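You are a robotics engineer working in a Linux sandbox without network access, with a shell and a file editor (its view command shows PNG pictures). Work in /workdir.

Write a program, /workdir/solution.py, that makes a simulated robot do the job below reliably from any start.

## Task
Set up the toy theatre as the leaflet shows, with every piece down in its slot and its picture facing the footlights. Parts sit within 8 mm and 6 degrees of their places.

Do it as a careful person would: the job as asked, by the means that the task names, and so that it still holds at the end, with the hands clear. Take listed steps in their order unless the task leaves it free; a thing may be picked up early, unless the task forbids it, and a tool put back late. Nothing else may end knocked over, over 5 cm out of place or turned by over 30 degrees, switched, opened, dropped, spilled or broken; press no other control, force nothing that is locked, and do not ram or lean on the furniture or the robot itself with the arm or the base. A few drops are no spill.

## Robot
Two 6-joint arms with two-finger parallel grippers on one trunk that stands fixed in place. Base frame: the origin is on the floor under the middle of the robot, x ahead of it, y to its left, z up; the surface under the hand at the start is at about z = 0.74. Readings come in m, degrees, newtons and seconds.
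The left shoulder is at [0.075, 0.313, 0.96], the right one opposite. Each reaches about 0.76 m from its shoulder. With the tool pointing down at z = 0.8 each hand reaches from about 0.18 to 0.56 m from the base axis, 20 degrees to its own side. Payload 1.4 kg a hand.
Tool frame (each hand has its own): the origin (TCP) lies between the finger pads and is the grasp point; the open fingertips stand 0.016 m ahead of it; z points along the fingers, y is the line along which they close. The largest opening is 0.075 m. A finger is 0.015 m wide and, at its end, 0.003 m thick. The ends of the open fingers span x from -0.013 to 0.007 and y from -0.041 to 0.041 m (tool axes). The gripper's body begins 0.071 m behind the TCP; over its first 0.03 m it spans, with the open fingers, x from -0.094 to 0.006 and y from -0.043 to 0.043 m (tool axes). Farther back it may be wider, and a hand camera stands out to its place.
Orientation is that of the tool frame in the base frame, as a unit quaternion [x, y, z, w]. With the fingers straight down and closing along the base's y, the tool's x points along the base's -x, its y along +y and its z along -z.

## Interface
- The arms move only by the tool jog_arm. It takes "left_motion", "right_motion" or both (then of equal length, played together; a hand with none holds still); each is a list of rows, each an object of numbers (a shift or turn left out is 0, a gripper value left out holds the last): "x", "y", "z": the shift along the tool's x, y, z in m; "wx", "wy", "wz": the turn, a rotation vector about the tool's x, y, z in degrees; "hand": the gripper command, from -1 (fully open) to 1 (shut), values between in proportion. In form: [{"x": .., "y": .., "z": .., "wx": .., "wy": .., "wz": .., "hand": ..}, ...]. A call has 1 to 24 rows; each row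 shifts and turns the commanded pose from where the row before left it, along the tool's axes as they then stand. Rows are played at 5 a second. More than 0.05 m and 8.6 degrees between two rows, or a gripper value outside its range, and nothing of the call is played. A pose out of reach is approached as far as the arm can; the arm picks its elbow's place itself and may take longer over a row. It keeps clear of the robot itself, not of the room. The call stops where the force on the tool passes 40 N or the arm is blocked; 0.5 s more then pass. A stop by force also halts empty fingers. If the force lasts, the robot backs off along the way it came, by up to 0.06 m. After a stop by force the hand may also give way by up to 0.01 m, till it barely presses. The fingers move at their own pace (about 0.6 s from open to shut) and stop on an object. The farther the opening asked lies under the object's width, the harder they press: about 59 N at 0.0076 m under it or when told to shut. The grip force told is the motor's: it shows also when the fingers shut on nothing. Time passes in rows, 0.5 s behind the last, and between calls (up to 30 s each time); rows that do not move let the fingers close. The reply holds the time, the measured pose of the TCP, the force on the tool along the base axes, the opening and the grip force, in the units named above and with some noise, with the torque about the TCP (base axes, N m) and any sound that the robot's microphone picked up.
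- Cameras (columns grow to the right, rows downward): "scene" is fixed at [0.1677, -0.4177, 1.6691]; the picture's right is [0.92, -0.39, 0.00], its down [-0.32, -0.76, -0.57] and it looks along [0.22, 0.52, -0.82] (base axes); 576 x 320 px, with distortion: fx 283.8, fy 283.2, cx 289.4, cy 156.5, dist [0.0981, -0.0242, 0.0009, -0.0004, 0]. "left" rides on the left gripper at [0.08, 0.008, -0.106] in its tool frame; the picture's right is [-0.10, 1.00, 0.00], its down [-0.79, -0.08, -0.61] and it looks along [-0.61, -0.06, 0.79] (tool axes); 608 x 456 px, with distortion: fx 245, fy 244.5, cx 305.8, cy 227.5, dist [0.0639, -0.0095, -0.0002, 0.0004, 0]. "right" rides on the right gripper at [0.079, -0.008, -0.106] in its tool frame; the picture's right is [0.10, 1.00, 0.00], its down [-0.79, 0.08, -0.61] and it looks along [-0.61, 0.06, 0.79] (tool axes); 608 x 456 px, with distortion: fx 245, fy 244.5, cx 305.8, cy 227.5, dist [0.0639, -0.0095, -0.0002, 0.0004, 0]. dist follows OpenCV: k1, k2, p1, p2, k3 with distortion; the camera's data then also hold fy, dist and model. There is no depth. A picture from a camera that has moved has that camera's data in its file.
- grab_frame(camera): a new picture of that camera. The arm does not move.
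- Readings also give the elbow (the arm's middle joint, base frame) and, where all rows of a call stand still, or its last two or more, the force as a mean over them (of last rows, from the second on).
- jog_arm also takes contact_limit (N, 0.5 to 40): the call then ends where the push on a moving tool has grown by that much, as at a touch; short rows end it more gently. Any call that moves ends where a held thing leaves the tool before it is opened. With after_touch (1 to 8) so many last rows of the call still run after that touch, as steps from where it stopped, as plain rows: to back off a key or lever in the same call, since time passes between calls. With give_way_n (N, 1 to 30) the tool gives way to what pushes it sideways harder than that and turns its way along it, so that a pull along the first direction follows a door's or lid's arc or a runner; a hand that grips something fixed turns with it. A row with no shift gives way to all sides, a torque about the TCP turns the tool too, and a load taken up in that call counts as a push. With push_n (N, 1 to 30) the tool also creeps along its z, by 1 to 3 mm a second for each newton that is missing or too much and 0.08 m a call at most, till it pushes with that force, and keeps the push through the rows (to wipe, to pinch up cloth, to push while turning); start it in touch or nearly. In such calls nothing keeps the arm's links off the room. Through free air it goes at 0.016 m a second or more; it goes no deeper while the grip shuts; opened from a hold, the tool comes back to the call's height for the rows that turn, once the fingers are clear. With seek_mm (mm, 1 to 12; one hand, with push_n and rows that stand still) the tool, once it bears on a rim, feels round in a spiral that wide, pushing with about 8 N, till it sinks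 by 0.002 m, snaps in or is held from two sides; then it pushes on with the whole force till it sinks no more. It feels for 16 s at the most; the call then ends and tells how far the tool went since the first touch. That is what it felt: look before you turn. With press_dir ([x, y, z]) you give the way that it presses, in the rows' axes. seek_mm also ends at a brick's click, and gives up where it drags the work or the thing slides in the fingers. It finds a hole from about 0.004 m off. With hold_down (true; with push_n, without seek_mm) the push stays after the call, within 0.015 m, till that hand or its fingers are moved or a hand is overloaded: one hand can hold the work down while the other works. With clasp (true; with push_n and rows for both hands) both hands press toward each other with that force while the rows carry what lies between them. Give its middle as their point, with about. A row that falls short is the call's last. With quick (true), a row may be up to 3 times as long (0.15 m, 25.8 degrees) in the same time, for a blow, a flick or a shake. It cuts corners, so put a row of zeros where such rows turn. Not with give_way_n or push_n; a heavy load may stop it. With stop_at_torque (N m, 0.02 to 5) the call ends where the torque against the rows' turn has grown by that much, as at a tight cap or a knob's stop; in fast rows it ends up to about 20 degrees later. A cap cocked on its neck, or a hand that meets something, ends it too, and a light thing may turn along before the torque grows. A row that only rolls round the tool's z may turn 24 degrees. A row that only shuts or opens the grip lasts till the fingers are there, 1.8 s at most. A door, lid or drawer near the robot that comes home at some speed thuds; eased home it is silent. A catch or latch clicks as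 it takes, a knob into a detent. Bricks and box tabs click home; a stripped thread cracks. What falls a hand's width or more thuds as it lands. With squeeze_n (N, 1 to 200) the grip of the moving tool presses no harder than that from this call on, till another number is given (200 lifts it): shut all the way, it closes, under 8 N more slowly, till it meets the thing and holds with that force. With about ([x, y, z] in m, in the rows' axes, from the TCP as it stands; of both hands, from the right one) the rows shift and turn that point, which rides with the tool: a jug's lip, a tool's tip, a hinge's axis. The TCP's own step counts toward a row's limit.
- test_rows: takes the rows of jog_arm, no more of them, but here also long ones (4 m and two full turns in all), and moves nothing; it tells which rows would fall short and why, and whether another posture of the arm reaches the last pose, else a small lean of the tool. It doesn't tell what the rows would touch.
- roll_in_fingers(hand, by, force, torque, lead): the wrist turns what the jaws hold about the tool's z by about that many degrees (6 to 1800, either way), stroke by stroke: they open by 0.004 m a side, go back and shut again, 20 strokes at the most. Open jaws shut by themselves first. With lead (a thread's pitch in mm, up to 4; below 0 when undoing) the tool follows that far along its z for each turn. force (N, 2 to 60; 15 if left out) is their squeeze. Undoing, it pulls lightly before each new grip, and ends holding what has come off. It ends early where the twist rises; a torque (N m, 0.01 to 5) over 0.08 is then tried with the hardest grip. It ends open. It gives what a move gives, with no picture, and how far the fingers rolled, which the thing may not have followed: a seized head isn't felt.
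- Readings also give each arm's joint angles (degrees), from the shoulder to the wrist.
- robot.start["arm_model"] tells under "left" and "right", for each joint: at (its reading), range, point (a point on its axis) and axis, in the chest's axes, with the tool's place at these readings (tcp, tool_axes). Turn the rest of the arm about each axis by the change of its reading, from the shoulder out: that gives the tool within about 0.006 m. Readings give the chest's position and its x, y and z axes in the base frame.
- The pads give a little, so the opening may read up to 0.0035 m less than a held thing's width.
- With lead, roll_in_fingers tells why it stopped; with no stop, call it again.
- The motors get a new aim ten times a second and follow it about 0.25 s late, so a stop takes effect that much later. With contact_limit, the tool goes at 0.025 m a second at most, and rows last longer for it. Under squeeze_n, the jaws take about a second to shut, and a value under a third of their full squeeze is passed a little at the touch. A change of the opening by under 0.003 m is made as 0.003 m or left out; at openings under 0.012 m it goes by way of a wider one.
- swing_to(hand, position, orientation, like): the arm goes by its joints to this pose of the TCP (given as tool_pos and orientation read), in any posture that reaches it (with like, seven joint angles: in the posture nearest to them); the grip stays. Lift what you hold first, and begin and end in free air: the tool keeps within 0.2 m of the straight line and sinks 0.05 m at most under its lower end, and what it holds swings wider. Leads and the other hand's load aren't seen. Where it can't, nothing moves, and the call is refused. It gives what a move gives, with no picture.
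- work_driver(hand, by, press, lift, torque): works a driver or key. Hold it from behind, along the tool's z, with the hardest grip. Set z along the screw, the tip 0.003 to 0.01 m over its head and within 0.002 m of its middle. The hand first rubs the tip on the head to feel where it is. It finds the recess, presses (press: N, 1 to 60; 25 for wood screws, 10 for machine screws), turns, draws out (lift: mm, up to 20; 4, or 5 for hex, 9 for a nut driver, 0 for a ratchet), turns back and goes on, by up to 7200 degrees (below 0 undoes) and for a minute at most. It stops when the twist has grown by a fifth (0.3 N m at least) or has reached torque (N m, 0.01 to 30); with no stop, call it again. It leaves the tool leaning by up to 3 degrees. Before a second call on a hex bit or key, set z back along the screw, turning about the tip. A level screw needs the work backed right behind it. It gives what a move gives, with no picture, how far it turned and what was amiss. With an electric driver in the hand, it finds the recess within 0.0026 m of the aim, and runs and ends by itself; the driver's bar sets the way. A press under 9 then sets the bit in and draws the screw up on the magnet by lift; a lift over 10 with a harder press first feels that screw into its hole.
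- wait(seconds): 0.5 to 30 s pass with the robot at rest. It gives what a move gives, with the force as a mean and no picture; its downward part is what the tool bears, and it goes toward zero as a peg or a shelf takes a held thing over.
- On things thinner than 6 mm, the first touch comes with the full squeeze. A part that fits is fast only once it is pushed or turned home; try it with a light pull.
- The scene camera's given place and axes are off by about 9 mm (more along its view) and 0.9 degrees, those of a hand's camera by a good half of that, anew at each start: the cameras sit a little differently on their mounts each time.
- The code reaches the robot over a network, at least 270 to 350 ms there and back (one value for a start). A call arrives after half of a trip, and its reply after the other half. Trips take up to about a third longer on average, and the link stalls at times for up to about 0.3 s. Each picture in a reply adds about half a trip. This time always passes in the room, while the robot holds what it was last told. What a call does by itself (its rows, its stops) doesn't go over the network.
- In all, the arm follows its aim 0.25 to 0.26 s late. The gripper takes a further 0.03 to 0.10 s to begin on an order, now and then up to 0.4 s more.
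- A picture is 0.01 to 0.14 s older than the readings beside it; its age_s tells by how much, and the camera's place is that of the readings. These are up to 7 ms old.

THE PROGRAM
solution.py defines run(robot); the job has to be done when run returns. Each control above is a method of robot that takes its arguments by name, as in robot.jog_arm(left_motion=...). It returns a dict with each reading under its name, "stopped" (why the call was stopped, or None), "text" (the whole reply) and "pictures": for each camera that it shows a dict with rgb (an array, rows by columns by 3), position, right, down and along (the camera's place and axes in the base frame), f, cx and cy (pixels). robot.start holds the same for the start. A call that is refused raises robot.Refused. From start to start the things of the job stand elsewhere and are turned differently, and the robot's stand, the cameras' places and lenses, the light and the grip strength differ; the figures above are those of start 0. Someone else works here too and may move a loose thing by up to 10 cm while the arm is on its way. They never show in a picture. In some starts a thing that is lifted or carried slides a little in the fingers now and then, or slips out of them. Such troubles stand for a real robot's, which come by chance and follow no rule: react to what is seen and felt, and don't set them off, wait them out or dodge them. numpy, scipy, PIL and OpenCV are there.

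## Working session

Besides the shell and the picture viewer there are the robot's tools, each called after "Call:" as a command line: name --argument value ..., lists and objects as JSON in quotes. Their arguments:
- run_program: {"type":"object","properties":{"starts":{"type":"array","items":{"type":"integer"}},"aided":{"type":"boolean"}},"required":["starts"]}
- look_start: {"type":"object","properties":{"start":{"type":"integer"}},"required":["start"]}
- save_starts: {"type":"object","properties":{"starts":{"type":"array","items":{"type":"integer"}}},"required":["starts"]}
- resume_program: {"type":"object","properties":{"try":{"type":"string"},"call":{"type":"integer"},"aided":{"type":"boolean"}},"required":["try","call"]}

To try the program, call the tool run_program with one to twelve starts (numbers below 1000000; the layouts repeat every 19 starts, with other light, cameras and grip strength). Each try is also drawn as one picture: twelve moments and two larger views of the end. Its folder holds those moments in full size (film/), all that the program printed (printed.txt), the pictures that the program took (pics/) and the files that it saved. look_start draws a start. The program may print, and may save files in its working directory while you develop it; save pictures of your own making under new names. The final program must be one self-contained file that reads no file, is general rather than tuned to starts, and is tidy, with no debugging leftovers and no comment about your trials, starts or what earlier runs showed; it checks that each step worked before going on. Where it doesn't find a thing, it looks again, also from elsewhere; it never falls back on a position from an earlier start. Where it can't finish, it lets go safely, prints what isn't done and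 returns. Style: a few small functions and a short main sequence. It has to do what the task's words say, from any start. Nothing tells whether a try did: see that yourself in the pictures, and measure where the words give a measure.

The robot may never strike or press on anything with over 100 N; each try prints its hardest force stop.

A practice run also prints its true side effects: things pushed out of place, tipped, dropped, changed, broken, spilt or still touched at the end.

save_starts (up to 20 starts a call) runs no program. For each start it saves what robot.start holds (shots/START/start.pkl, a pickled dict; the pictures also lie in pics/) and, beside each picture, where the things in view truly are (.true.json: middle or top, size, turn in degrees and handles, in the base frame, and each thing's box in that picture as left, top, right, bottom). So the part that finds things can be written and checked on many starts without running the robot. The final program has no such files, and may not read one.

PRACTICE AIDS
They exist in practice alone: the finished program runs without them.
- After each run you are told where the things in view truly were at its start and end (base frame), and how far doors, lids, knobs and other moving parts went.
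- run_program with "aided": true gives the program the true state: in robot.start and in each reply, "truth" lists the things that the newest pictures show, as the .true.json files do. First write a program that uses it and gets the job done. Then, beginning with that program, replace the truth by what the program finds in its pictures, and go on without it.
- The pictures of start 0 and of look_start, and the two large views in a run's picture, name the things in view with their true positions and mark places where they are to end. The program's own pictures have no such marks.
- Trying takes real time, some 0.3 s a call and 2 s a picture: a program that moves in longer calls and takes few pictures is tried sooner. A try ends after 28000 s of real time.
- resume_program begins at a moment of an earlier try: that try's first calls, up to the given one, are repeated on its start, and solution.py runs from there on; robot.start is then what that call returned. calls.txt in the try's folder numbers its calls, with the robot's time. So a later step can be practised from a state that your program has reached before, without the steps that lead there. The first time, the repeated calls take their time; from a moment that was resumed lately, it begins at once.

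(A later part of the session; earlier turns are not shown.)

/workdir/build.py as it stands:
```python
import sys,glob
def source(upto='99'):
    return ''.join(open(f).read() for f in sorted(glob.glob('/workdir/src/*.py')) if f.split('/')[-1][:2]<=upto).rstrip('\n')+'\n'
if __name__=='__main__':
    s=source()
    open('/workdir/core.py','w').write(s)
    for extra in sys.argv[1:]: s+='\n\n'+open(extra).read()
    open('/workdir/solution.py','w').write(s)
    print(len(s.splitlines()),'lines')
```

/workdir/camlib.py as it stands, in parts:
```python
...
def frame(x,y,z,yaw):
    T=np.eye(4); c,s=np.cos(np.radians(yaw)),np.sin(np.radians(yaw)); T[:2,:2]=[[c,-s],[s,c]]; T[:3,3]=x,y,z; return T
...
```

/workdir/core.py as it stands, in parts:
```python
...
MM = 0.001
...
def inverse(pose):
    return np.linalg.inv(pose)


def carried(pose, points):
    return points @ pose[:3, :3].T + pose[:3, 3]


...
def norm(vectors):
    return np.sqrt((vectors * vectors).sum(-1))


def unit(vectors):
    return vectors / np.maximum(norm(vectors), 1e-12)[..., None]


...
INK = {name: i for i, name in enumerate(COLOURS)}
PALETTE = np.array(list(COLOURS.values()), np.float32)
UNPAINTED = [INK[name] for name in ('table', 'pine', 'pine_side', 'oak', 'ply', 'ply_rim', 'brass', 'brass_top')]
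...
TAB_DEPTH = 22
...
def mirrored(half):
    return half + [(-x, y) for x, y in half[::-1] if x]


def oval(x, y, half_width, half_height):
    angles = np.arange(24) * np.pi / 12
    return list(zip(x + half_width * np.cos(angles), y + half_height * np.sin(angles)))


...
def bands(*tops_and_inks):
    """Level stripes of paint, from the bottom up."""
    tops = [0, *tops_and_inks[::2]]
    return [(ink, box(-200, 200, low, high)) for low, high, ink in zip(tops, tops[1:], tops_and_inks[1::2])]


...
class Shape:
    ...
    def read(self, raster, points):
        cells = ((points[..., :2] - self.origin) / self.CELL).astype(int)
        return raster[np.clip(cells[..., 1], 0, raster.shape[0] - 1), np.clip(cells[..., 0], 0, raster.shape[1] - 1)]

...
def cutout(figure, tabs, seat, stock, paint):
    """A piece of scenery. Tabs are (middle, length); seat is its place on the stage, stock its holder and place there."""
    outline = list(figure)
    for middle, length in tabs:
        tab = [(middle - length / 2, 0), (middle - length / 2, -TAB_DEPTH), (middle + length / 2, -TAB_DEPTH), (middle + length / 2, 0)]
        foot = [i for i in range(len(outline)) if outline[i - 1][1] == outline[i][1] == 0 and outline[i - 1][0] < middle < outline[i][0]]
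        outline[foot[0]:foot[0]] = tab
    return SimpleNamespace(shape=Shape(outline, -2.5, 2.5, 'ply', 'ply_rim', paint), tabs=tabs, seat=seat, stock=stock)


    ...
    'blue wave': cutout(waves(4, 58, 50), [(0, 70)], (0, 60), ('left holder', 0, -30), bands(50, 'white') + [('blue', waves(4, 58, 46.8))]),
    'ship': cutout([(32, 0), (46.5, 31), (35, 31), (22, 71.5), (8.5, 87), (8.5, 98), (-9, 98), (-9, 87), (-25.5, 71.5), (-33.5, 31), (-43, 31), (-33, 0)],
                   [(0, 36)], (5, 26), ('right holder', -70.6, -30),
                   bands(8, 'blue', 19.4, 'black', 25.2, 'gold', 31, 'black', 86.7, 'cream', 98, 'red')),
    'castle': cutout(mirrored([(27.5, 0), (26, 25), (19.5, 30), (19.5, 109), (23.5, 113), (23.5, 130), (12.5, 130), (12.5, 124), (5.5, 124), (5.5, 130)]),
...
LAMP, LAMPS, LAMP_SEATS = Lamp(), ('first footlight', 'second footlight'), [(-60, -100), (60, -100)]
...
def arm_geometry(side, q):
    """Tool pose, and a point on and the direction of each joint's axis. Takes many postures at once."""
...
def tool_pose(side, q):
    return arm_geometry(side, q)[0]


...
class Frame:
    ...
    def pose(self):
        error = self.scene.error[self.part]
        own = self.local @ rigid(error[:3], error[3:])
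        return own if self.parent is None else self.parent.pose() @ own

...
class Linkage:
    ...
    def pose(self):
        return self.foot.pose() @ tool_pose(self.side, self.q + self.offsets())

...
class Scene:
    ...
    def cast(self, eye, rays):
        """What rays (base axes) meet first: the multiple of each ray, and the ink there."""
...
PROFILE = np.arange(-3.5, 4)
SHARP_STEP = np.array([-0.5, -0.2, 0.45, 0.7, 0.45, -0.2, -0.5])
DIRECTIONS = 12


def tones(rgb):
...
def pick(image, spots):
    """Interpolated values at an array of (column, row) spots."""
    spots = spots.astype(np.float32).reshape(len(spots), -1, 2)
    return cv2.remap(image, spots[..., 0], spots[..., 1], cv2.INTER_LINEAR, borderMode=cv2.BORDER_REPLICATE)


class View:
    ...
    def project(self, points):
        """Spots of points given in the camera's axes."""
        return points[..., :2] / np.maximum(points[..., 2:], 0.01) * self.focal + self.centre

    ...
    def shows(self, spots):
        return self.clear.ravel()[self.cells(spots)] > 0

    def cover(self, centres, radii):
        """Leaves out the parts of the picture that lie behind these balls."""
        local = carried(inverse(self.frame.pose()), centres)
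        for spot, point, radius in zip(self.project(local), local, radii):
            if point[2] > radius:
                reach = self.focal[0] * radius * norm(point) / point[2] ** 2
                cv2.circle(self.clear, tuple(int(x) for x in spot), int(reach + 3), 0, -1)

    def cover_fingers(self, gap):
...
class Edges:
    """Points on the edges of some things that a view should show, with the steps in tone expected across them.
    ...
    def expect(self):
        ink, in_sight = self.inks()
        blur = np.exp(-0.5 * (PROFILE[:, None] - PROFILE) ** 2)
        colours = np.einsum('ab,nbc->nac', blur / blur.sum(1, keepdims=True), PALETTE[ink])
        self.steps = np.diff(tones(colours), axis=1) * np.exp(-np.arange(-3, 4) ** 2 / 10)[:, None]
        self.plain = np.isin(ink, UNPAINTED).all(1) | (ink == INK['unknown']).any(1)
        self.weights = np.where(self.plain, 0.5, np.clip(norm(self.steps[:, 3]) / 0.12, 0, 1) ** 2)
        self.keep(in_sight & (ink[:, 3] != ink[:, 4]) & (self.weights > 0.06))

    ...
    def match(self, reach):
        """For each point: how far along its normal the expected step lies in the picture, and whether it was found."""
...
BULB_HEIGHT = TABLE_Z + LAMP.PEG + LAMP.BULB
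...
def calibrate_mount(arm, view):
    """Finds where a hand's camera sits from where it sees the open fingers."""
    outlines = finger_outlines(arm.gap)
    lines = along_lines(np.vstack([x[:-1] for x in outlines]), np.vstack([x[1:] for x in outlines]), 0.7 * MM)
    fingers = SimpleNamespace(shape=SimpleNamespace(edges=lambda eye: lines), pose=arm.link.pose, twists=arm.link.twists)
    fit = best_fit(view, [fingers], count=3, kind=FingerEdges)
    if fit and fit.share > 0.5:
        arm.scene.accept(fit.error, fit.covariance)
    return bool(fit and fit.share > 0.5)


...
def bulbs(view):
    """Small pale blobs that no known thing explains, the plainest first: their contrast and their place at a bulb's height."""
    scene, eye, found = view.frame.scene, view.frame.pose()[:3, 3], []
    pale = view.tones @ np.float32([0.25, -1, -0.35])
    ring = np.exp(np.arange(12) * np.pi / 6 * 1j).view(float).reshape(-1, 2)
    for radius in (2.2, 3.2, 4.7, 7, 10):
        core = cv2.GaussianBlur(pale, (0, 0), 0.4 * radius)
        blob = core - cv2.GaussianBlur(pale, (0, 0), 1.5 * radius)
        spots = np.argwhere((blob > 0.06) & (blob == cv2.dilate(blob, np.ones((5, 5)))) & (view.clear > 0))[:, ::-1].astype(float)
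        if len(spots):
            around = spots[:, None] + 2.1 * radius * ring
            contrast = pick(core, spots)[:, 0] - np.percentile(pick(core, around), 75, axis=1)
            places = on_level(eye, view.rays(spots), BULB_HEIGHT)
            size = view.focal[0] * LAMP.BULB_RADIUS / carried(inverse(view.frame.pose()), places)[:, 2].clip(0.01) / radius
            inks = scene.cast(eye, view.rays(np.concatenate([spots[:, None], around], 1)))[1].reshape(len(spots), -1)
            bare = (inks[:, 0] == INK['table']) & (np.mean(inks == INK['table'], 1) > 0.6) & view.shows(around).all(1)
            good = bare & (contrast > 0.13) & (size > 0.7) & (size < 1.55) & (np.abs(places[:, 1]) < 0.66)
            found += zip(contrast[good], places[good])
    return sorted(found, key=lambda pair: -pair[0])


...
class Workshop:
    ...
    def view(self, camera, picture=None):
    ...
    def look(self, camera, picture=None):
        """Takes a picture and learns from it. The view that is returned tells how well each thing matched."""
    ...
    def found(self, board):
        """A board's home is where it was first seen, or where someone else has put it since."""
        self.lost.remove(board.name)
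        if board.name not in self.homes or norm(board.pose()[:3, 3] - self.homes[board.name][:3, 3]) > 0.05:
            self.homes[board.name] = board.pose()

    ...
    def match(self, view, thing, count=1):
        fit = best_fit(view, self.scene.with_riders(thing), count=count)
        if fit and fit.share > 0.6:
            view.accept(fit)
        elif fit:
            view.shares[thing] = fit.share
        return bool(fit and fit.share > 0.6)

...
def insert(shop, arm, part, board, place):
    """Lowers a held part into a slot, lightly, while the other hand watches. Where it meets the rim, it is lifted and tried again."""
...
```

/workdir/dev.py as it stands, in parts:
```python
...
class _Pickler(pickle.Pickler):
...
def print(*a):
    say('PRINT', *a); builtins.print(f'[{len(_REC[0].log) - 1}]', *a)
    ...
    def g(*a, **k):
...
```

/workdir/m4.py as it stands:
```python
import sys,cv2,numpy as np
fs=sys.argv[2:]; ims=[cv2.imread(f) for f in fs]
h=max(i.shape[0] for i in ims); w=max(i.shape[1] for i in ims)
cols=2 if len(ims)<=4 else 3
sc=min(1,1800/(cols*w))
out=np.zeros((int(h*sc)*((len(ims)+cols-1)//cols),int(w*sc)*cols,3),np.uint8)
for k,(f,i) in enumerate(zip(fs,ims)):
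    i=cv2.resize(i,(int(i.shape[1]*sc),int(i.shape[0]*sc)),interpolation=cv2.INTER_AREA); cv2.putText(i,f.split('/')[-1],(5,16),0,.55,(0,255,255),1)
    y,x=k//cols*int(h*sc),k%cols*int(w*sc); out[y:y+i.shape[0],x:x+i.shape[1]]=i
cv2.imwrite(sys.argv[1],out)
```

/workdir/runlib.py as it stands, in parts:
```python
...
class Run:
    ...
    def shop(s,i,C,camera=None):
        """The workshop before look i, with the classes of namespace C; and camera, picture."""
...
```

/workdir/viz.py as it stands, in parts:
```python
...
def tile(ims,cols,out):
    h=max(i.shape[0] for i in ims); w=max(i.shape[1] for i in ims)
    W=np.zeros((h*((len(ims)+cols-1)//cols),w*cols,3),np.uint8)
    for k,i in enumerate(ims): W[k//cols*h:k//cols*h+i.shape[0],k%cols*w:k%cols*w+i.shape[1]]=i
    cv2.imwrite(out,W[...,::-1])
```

View /workdir/tmp/m.png

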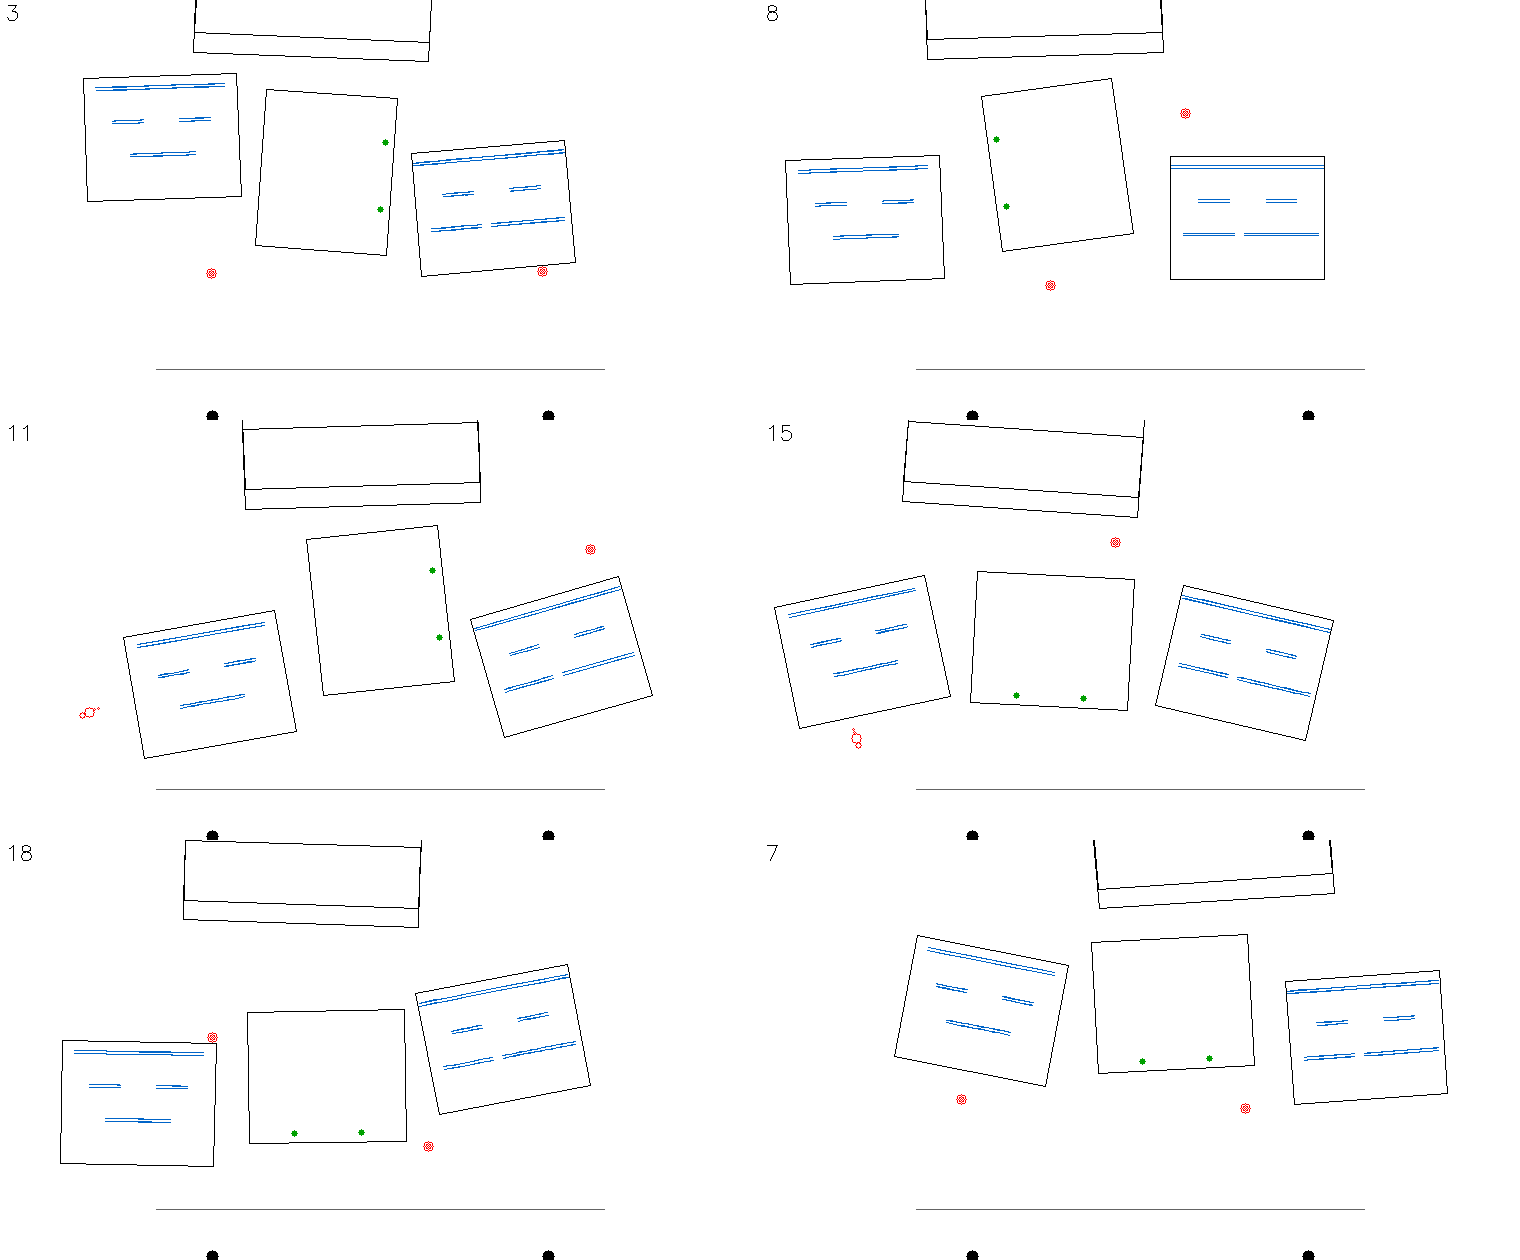

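```bash
cd /workdir && cat > sub.py <<'E'
def sub(f,a,b):
    import glob
    f=glob.glob(f'/workdir/src/{f}*')[0] if f[0].isdigit() else f
    s=open(f).read(); assert s.count(a)==1,(f,s.count(a),a[:60]); open(f,'w').write(s.replace(a,b))
E
python3 - <<'E'
from sub import sub
sub('10','''    'ship': cutout([(32, 0), (46.5, 31), (35, 31), (22, 71.5), (8.5, 87), (8.5, 98), (-9, 98), (-9, 87), (-25.5, 71.5), (-33.5, 31), (-43, 31), (-33, 0)],
                   [(0, 36)], (5, 26), ('right holder', -70.6, -30),
                   bands(8, 'blue', 19.4, 'black', 25.2, 'gold', 31, 'black', 86.7, 'cream', 98, 'red')),''',
'''    'ship': cutout([(30.5, 0), (45, 31), (33.5, 31), (20.5, 71), (7, 87), (7, 98), (-10.5, 98), (-10.5, 87), (-27, 71), (-35, 31), (-45, 31), (-35, 0)],
                   [(0, 36)], (5, 26), ('right holder', -70.6, -30),
                   bands(8, 'blue', 19.4, 'black', 25.2, 'gold', 31, 'black', 86.7, 'cream', 98, 'red')
                   + [('black', oval(x, 22.3, 1.7, 1.7)) for x in range(-28, 29, 8)]),''')
sub('10','''        tab = [(middle - length / 2, 0), (middle - length / 2, -TAB_DEPTH), (middle + length / 2, -TAB_DEPTH), (middle + length / 2, 0)]
''','''        tab = [(middle - x, y) for x, y in mirrored([(length / 2, 0), (length / 2, 4 - TAB_DEPTH), (length / 2 - 1.5, -TAB_DEPTH)])]
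''')
sub('40','''        local = carried(inverse(self.frame.pose()), centres)
        for spot, point, radius in zip(self.project(local), local, radii):
            if point[2] > radius:
                reach = self.focal[0] * radius * norm(point) / point[2] ** 2
                cv2.circle(self.clear, tuple(int(x) for x in spot), int(reach + 3), 0, -1)
''','''        for point, radius in zip(carried(inverse(self.frame.pose()), centres), radii):
            if point[2] > 0 and norm(point) > radius:
                aside = unit(np.cross(point, [0, 1, 0]))
                ring = RING @ [aside, unit(np.cross(point, aside))] * (radius / np.sqrt(1 - (radius / norm(point)) ** 2) + 2 * MM)
                cv2.fillPoly(self.clear, [cv2.convexHull(np.int32(self.project(point + ring)))], 0)
''')
sub('40','''DIRECTIONS = 12
''','''DIRECTIONS = 12
RING = np.exp(np.arange(12) * np.pi / 6 * 1j).view(float).reshape(-1, 2)
''')
sub('70','''    ring = np.exp(np.arange(12) * np.pi / 6 * 1j).view(float).reshape(-1, 2)
''','')
sub('70','2.1 * radius * ring','2.1 * radius * RING')
sub('40','''        self.plain = np.isin(ink, UNPAINTED).all(1) | (ink == INK['unknown']).any(1)
''','''        shaded = np.array([thing.shape is LAMP and thing.parent is not None for thing in self.things])[self.owner]
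        self.plain = np.isin(ink, UNPAINTED).all(1) | (ink == INK['unknown']).any(1) | shaded
''')
sub('70','''fingers = SimpleNamespace(shape=SimpleNamespace(edges=lambda eye: lines), pose''','''fingers = SimpleNamespace(shape=SimpleNamespace(edges=lambda eye: lines), pose''')
E
python3 build.py >/dev/null; python3 tmp/zoom.py 012 ship 501 509 526 528 && cp tmp/m.jpg tmp/m1.jpg && python3 tmp/zoom.py 012 first 57 62 162 529; python3 m4.py tmp/m2.jpg tmp/m1.jpg tmp/m.jpg
```

```text
(no output)
```

View /workdir/tmp/m2.jpg

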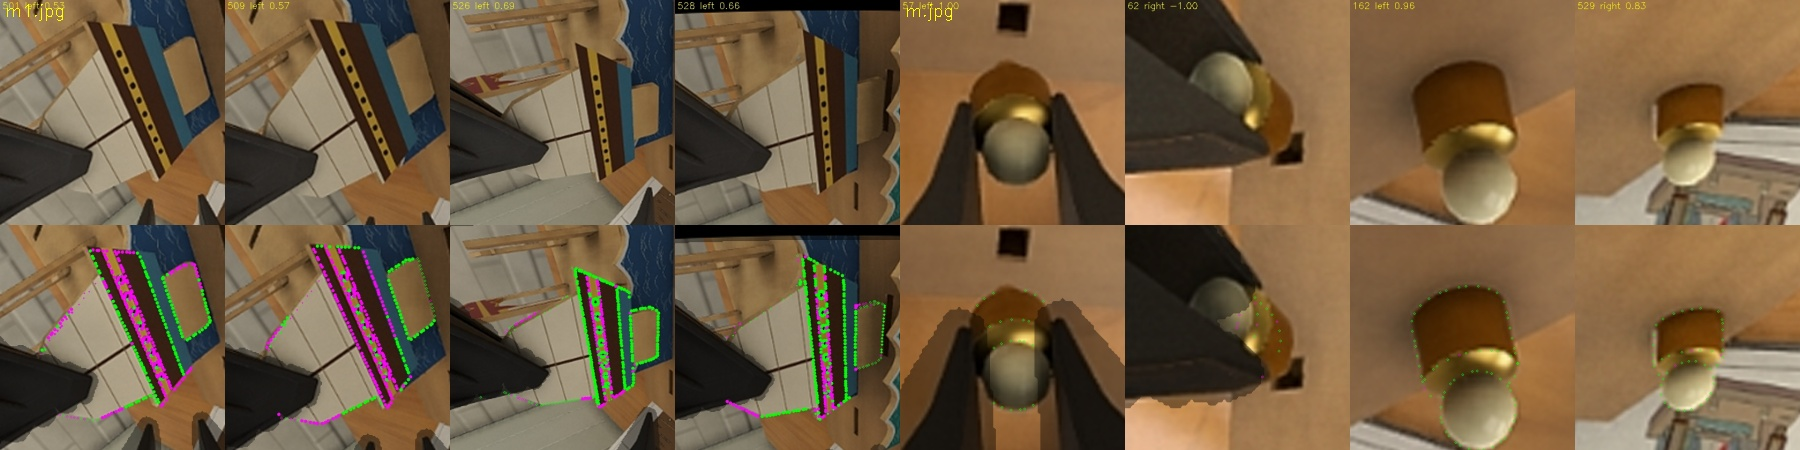

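```bash
cd /workdir && cat > tmp/a3.py <<'E'
import sys; sys.path.insert(0,'/workdir')
import numpy as np, cv2, build
from runlib import Run
C={}; exec(compile(build.source(),'core.py','exec'),C); globals().update(C)
np.set_printoptions(linewidth=200,suppress=True,precision=2)
R=Run('012'); shop,cam,pic=R.shop(528,C); view=shop.look(cam,pic); t=shop.things['ship']
e=Edges(view,[t]); sh,found=e.match(3)
for y in (0,8,19.4,25.2,31):
    k=np.flatnonzero((np.abs(e.own_points[:,1]*1000-y)<.1)&(np.abs(e.own_points[:,0])<.03))
    line=e.spots[k,None]+PROFILE[:,None]*e.normals[k,None]
    print(y,len(k),'found',found[k].mean(),'shift',np.median(sh[k]))
    print(' exp',e.steps[k].mean(0).T); print(' got',np.diff(pick(view.tones,line),axis=1).mean(0).T); print(pick(view.rgb,line).mean(0).T.round())
E
python3 tmp/a3.py
```

```text
0 18 found 1.0 shift 0.9807682492087217
 exp [[0.   0.02 0.1  0.13 0.05 0.01 0.  ]
 [0.   0.04 0.15 0.16 0.05 0.01 0.  ]
 [0.   0.04 0.2  0.26 0.11 0.02 0.  ]]
 got [[-0.   -0.01 -0.02  0.04  0.17 -0.   -0.03]
 [-0.    0.01  0.08  0.2   0.18  0.09  0.03]
 [-0.    0.01  0.06  0.18  0.18  0.13  0.05]]
[[ 33.  33.  32.  34.  50.  92. 103. 102.]
 [ 59.  59.  57.  53.  56.  81.  81.  78.]
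 [ 68.  68.  65.  58.  51.  62.  53.  46.]]
8 40 found 1.0 shift 0.05800280826398694
 exp [[-0.   -0.   -0.02 -0.05 -0.04 -0.01 -0.  ]
 [ 0.    0.01  0.05  0.11  0.07  0.01  0.  ]
 [ 0.    0.    0.03  0.11  0.1   0.02  0.  ]]
 got [[ 0.    0.01 -0.01 -0.09 -0.04 -0.01 -0.  ]
 [ 0.    0.03  0.07  0.12  0.12  0.04  0.01]
 [-0.    0.01  0.04  0.09  0.1   0.05  0.01]]
[[36. 36. 39. 41. 37. 39. 41. 41.]
 [52. 52. 53. 50. 38. 34. 33. 33.]
 [57. 58. 58. 52. 37. 29. 27. 27.]]
19.4 40 found 0.225 shift 0.16459872388265845
 exp [[ 0.01  0.03  0.09  0.08  0.   -0.02 -0.01]
 [ 0.    0.    0.    0.   -0.   -0.   -0.  ]
 [ 0.01  0.03  0.09  0.07 -0.01 -0.02 -0.01]]
 got [[ 0.03  0.03 -0.05  0.18  0.15 -0.13 -0.08]
 [-0.    0.    0.02 -0.06 -0.05  0.03  0.01]
 [ 0.02  0.05  0.16 -0.03 -0.07  0.05 -0.02]]
[[ 53.  58.  65.  62.  89. 115.  95.  84.]
 [ 33.  37.  44.  39.  64.  89.  71.  62.]
 [ 15.  17.  20.  11.  26.  42.  26.  21.]]
25.2 41 found 0.24390243902439024 shift -0.1708505048051308
 exp [[ 0.02  0.03 -0.   -0.09 -0.09 -0.02 -0.  ]
 [ 0.    0.    0.   -0.   -0.   -0.   -0.  ]
 [ 0.02  0.03  0.01 -0.08 -0.09 -0.03 -0.  ]]
 got [[ 0.07  0.13 -0.09 -0.22  0.04  0.   -0.01]
 [-0.01 -0.02  0.04  0.08 -0.02 -0.01  0.  ]
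 [ 0.01 -0.03  0.03  0.04 -0.13 -0.06 -0.  ]]
[[ 81.  90. 109.  93.  62.  63.  60.  58.]
 [ 59.  67.  84.  68.  39.  41.  39.  37.]
 [ 19.  25.  38.  30.  11.  18.  18.  17.]]
31 40 found 1.0 shift 0.006450571060833591
 exp [[ 0.    0.03  0.14  0.15  0.04  0.    0.  ]
 [-0.   -0.01 -0.04 -0.03 -0.    0.    0.  ]
 [-0.   -0.   -0.01 -0.   -0.    0.    0.  ]]
 got [[-0.01 -0.03  0.21  0.23 -0.01 -0.01  0.01]
 [ 0.    0.   -0.1  -0.07  0.01 -0.   -0.  ]
 [ 0.01  0.04 -0.09 -0.07  0.01 -0.   -0.  ]]
[[ 69.  68.  67.  90. 131. 137. 133. 133.]
 [ 50.  49.  49.  73. 116. 122. 119. 120.]
 [ 37.  36.  34.  56.  97. 102.  98.  99.]]
```

```bash
cd /workdir && python3 - <<'E'
from sub import sub
sub('40','''        blur = np.exp(-0.5 * (PROFILE[:, None] - PROFILE) ** 2)
        colours = np.einsum('ab,nbc->nac', blur / blur.sum(1, keepdims=True), PALETTE[ink])
''','''        grey = PALETTE[ink] @ np.array([[0.3], [0.59], [0.11]])
        colours = blurred(grey, S1) + blurred(PALETTE[ink] - grey, S2)
''')
sub('40','''def pick(image''','''def blurred(profiles, pixels):
    kernel = np.exp(-0.5 * ((PROFILE[:, None] - PROFILE) / pixels) ** 2)
    return kernel / kernel.sum(1, keepdims=True) @ profiles


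def pick(image''')
E
cat > tmp/a4.py <<'E'
import sys; sys.path.insert(0,'/workdir')
import numpy as np, cv2, build
from runlib import Run
C={}; exec(compile(build.source(),'core.py','exec'),C); globals().update(C)
R=Run('012'); C['S1'],C['S2']=1,1
V=[]
for i in (49,190,203,436,462,476,478,489,501,509,526,528,531,538,551,569,583,595,617,639,651,700,712,723,737):
    shop,cam,pic=R.shop(i,C); V.append((i,shop,shop.look(cam,pic)))
for s1,s2 in ((1,1),(.8,1),(.8,1.5),(.6,1.2),(.6,1.6),(.6,2),(.45,1.5),(1,1.6)):
    C['S1'],C['S2']=s1,s2; res={}
    for i,shop,view in V:
        for t in shop.things.values():
            e=Edges(view,[t])
            if len(e)>15:
                sh,found=e.match(2); k=~e.plain
                res.setdefault(t.name,[]).append((e.weights[k].sum(),e.weights[k]@(found&(np.abs(sh)<1.5))[k]))
    print(s1,s2,' '.join(f'{n[:5]} {np.sum(v,0)[1]/max(np.sum(v,0)[0],1):.2f}' for n,v in res.items()))
E
python3 tmp/a4.py
```

```text
1 1 leafl 0.85 stage 0.85 left  0.85 sky 0.93 first 0.80 right 0.96 teal  0.98 light 0.79 cliff 0.86 arch 0.85 ship 0.58 blue  0.86 castl 0.41 tree 0.73 secon 0.00
0.8 1 leafl 0.86 stage 0.87 left  0.87 sky 0.93 first 0.84 right 0.97 teal  0.99 light 0.80 cliff 0.87 arch 0.89 ship 0.85 blue  0.89 castl 0.47 tree 0.74 secon 0.00
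0.8 1.5 leafl 0.86 stage 0.86 left  0.92 sky 0.93 first 0.80 right 0.97 teal  0.99 light 0.81 cliff 0.87 arch 0.89 ship 0.86 blue  0.90 castl 0.51 tree 0.74 secon 0.00
0.6 1.2 leafl 0.86 stage 0.82 left  0.89 sky 0.92 first 0.88 right 0.95 teal  0.98 light 0.79 cliff 0.86 arch 0.90 ship 0.87 blue  0.89 castl 0.44 tree 0.70 secon 0.00
0.6 1.6 leafl 0.87 stage 0.77 left  0.88 sky 0.92 first 0.88 right 0.95 teal  0.92 light 0.78 cliff 0.86 arch 0.90 ship 0.85 blue  0.86 castl 0.45 tree 0.67 secon 0.00
0.6 2 leafl 0.89 stage 0.75 left  0.87 sky 0.90 first 0.87 right 0.94 teal  0.83 light 0.74 cliff 0.86 arch 0.90 ship 0.83 blue  0.84 castl 0.43 tree 0.64 secon 0.00
0.45 1.5 leafl 0.86 stage 0.60 left  0.81 sky 0.89 first 0.88 right 0.85 teal  0.77 light 0.69 cliff 0.74 arch 0.87 ship 0.75 blue  0.84 castl 0.37 tree 0.57 secon 0.00
1 1.6 leafl 0.85 stage 0.86 left  0.92 sky 0.93 first 0.75 right 0.96 teal  0.99 light 0.82 cliff 0.87 arch 0.88 ship 0.85 blue  0.91 castl 0.52 tree 0.76 secon 0.00
```

```bash
cd /workdir && python3 - <<'E'
from sub import sub
sub('40','blurred(grey, S1) + blurred(PALETTE[ink] - grey, S2)','blurred(grey, 0.85) + blurred(PALETTE[ink] - grey, 1.4)')
E
python3 build.py >/dev/null; cat > tmp/a5.py <<'E'
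import sys; sys.path.insert(0,'/workdir')
import core as g, numpy as np, pickle
from runlib import Run
np.set_printoptions(linewidth=200,suppress=True,precision=2)
D=g.DEG
def load(name):
    R=Run(name); out={'left':[],'right':[]}
    for m in R.moves:
        P=np.vstack([m['q0'],m['postures']]); ways=np.zeros(6)
        for a,b in zip(P,P[1:]): ways=np.clip(ways+(b-a)/(.1*D),-1,1)
        T=g.tool_pose(m['side'],P); dz=T[-1,2,3]-T[0,2,3]; step=np.linalg.norm((P[-1]-P[-2])*g.LEVERS)
        big=np.abs(P[-1]-P[0]).max()
        line=np.ptp(np.linalg.norm(np.diff(T[:,:3,3],axis=0),axis=1))<.0005 and len(P)>2 and np.linalg.norm(T[-1,:3,3]-T[-2,:3,3])<.0065
        kind='slow' if (line and m['free']) or (not m['free'] and dz>.003) else 'touch' if not m['free'] else 'fast'
        _,pts,ax=g.arm_geometry(m['side'],m['q']); tip=(g.tool_pose(m['side'],m['q'])@[0,0,.05,1])[:3]
        J=np.cross(ax,tip-pts).T
        out[m['side']].append(dict(ways=ways,short=(m['aim']-m['q'])/D,kind=kind,big=big/D,J=J*D*1000,load=m['load'],n=m['n'],last=(P[-1]-P[-2])/D,dz=dz,total=(P[-1]-P[0])/D,servo=m['servo']/D))
    return list(out.values())
DATA=sum((load(n) for n in sys.argv[1:]),[])
def run(f0,fs,nslow,nfast,d0,dk,fastfric=1,lifts=True):
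    E=[]
    for seq in DATA:
        v=np.c_[np.zeros(6),f0]; P=np.tile(np.diag([.4,fs])**2,(6,1,1)); load=None
        for m in seq:
            P[:,0,0]+=(d0+dk*m['big'])**2+(.15**2 if load!=m['load'] else 0); load=m['load']
            w=m['ways']*(fastfric if m['kind']=='fast' else 1); S=np.c_[np.ones(6),w]; r=m['short']-(v*S).sum(1)
            if m['kind']=='slow': E.append((m['J']@(r*(np.abs(w)>.5)),r,w))
            if m['kind']=='touch' or (m['kind']=='slow' and m['load'] and not lifts): continue
            G=np.einsum('jab,jb->ja',P,S); tot=(G*S).sum(1)+((nslow if m['kind']=='slow' else nfast)+.5*(1-np.abs(m['ways']))*v[:,1])**2
            v=v+G*(r/tot)[:,None]; P=P-G[:,:,None]*G[:,None]/tot[:,None,None]
    e=np.array([x[0] for x in E]); r=np.array([x[1] for x in E]); w=np.array([x[2] for x in E])
    return f'xy {np.sqrt((e[:,:2]**2).sum(1).mean()):.2f} z {np.sqrt((e[:,2]**2).mean()):.2f} joints {np.sqrt((r**2).mean(0))} fric-res {(r*w).sum(0)/(w*w).sum(0)} n {len(e)}'
F=np.array([.3,.8,.4,.3,.4,.5])
if __name__=='__main__':
    print('now   ',run(F,.12,.15,.15,.02,.006,lifts=False))
    print('lifts ',run(F,.12,.15,.15,.02,.006))
    for fs in (.001,.05,.12):
        for nf in (.25,.5):
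            for dk in (.001,.003,.006):
                print(fs,nf,dk,run(F,fs,.25,nf,.04,dk))
E
python3 tmp/a5.py 012
```

```text
now    xy 2.36 z 3.59 joints [0.14 0.44 0.59 0.5  0.12 0.2 ] fric-res [ 0.01  0.19  0.07  0.06 -0.    0.01] n 109
lifts  xy 1.78 z 2.77 joints [0.13 0.35 0.48 0.48 0.12 0.19] fric-res [ 0.03  0.01  0.08  0.1  -0.    0.01] n 109
0.001 0.25 0.001 xy 1.66 z 2.26 joints [0.14 0.32 0.48 0.44 0.11 0.21] fric-res [-0.07 -0.05  0.02 -0.01 -0.02 -0.16] n 109
0.001 0.25 0.003 xy 1.76 z 2.45 joints [0.15 0.33 0.48 0.45 0.11 0.22] fric-res [-0.07 -0.05  0.02 -0.01 -0.02 -0.16] n 109
0.001 0.25 0.006 xy 1.83 z 2.58 joints [0.15 0.33 0.47 0.46 0.12 0.23] fric-res [-0.07 -0.05  0.01 -0.   -0.03 -0.16] n 109
0.001 0.5 0.001 xy 1.62 z 2.14 joints [0.13 0.33 0.5  0.44 0.11 0.22] fric-res [-0.06 -0.07  0.06  0.02 -0.   -0.16] n 109
0.001 0.5 0.003 xy 1.67 z 2.28 joints [0.14 0.32 0.49 0.43 0.12 0.22] fric-res [-0.06 -0.07  0.05  0.01 -0.01 -0.16] n 109
0.001 0.5 0.006 xy 1.74 z 2.45 joints [0.15 0.33 0.48 0.44 0.12 0.22] fric-res [-0.06 -0.06  0.04  0.01 -0.02 -0.17] n 109
0.05 0.25 0.001 xy 1.57 z 2.22 joints [0.12 0.32 0.48 0.44 0.1  0.19] fric-res [-0.01 -0.01  0.07  0.04  0.01 -0.05] n 109
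0.05 0.25 0.003 xy 1.65 z 2.39 joints [0.13 0.32 0.48 0.45 0.11 0.19] fric-res [-0.01 -0.01  0.06  0.04 -0.   -0.06] n 109
0.05 0.25 0.006 xy 1.72 z 2.51 joints [0.14 0.33 0.47 0.46 0.12 0.2 ] fric-res [-0.02 -0.02  0.05  0.04 -0.01 -0.07] n 109
0.05 0.5 0.001 xy 1.57 z 2.07 joints [0.13 0.32 0.5  0.44 0.11 0.2 ] fric-res [-0.02 -0.05  0.08  0.03  0.01 -0.1 ] n 109
0.05 0.5 0.003 xy 1.61 z 2.21 joints [0.13 0.32 0.48 0.43 0.11 0.2 ] fric-res [-0.02 -0.05  0.07  0.03 -0.   -0.1 ] n 109
0.05 0.5 0.006 xy 1.69 z 2.38 joints [0.13 0.32 0.48 0.44 0.12 0.21] fric-res [-0.03 -0.04  0.06  0.03 -0.01 -0.11] n 109
0.12 0.25 0.001 xy 1.63 z 2.36 joints [0.12 0.33 0.49 0.45 0.1  0.18] fric-res [0.03 0.02 0.1  0.07 0.02 0.  ] n 109
0.12 0.25 0.003 xy 1.68 z 2.51 joints [0.12 0.34 0.48 0.45 0.11 0.19] fric-res [ 0.03  0.02  0.09  0.07  0.01 -0.  ] n 109
0.12 0.25 0.006 xy 1.72 z 2.62 joints [0.13 0.34 0.48 0.47 0.12 0.19] fric-res [ 0.02  0.01  0.08  0.08 -0.   -0.01] n 109
0.12 0.5 0.001 xy 1.58 z 2.09 joints [0.12 0.32 0.5  0.44 0.11 0.19] fric-res [ 0.02 -0.03  0.1   0.05  0.02 -0.03] n 109
0.12 0.5 0.003 xy 1.60 z 2.23 joints [0.12 0.32 0.48 0.43 0.11 0.19] fric-res [ 0.02 -0.03  0.09  0.05  0.01 -0.04] n 109
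0.12 0.5 0.006 xy 1.66 z 2.40 joints [0.12 0.32 0.48 0.44 0.11 0.19] fric-res [ 0.01 -0.03  0.07  0.05  0.   -0.04] n 109
```

```bash
cd /workdir && cat > tmp/a6.py <<'E'
import sys; sys.path.insert(0,'/workdir')
import numpy as np, cv2, build
from runlib import Run
C={}; exec(compile(build.source(),'core.py','exec'),C); globals().update(C)
R=Run(sys.argv[1]); L=np.array(eval(sys.argv[3]))/1000
for (i,cam) in R.snaps:
    if i>int(sys.argv[2]): break
    shop,cam,pic=R.shop(i,C,cam); view=shop.look(cam,pic); eye=view.frame.pose()[:3,3]
    P=np.c_[L,np.full(len(L),BULB_HEIGHT)]; loc=carried(inverse(view.frame.pose()),P)
    vis=view.shows(view.project(loc))&(loc[:,2]>.03)&(shop.scene.cast(eye,P-eye)[0]>.95)
    print(i,cam,'unseen',len(shop.unseen),'vis',[f'{d:.2f}' if v else '-' for v,d in zip(vis,loc[:,2])],[(round(float(c),2),*np.round(p[:2]*1000).astype(int).tolist()) for c,p in bulbs(view)])
E
python3 tmp/a6.py 012 45 '[(547,300),(499,-60)]'; R=runs/012_start0; python3 m4.py tmp/m.jpg $R/v000_scene.jpg $R/v002_left.jpg $R/v004_left.jpg $R/v006_left.jpg $R/v009_right.jpg $R/v011_right.jpg $R/v013_right.jpg $R/v038_left.jpg $R/v045_right.jpg
```

```text
0 scene unseen 621 vis ['-', '-'] []
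0 left unseen 435 vis ['-', '0.50'] [(0.46, 528, -63), (0.41, 528, -63), (0.35, 528, -64)]
0 right unseen 306 vis ['0.54', '-'] [(0.41, 552, 298), (0.41, 552, 298)]
2 left unseen 294 vis ['-', '0.56'] []
4 left unseen 283 vis ['0.50', '-'] [(0.41, 550, 294), (0.33, 550, 294)]
6 left unseen 288 vis ['0.53', '0.55'] [(0.44, 502, -69), (0.42, 502, -69), (0.41, 550, 294), (0.4, 553, 293), (0.29, 590, -444), (0.25, 593, -441)]
9 right unseen 274 vis ['0.59', '-'] [(0.42, 551, 298), (0.23, 551, 298)]
11 right unseen 223 vis ['-', '-'] [(0.31, 503, -64)]
13 right unseen 210 vis ['0.65', '0.54'] [(0.38, 502, -63), (0.37, 553, 302), (0.34, 550, 297), (0.33, 501, -61)]
15 right unseen 181 vis ['-', '-'] []
17 left unseen 128 vis ['0.15', '-'] [(0.42, 550, 297), (0.17, 512, 317)]
19 right unseen 59 vis ['-', '-'] []
21 left unseen 50 vis ['-', '-'] []
22 left unseen 46 vis ['-', '-'] []
24 left unseen 34 vis ['-', '-'] []
25 left unseen 32 vis ['-', '-'] []
26 left unseen 30 vis ['-', '-'] []
28 right unseen 20 vis ['-', '-'] [(0.21, 730, -124), (0.17, 727, -122)]
29 left unseen 18 vis ['-', '-'] []
31 right unseen 13 vis ['-', '-'] []
32 left unseen 11 vis ['-', '-'] []
33 left unseen 9 vis ['-', '-'] []
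36 right unseen 9 vis ['-', '-'] []
38 left unseen 9 vis ['0.15', '-'] [(0.16, 526, 354), (0.13, 520, 327)]
39 left unseen 9 vis ['0.15', '-'] [(0.15, 526, 352), (0.14, 520, 327)]
40 left unseen 7 vis ['0.15', '-'] [(0.15, 526, 353), (0.14, 520, 327), (0.13, 526, 350)]
42 left unseen 7 vis ['0.14', '-'] []
44 right unseen 5 vis ['-', '0.23'] [(0.41, 502, -63), (0.33, 502, -63)]
45 right unseen 5 vis ['-', '0.23'] [(0.42, 501, -63), (0.34, 502, -63)]
```

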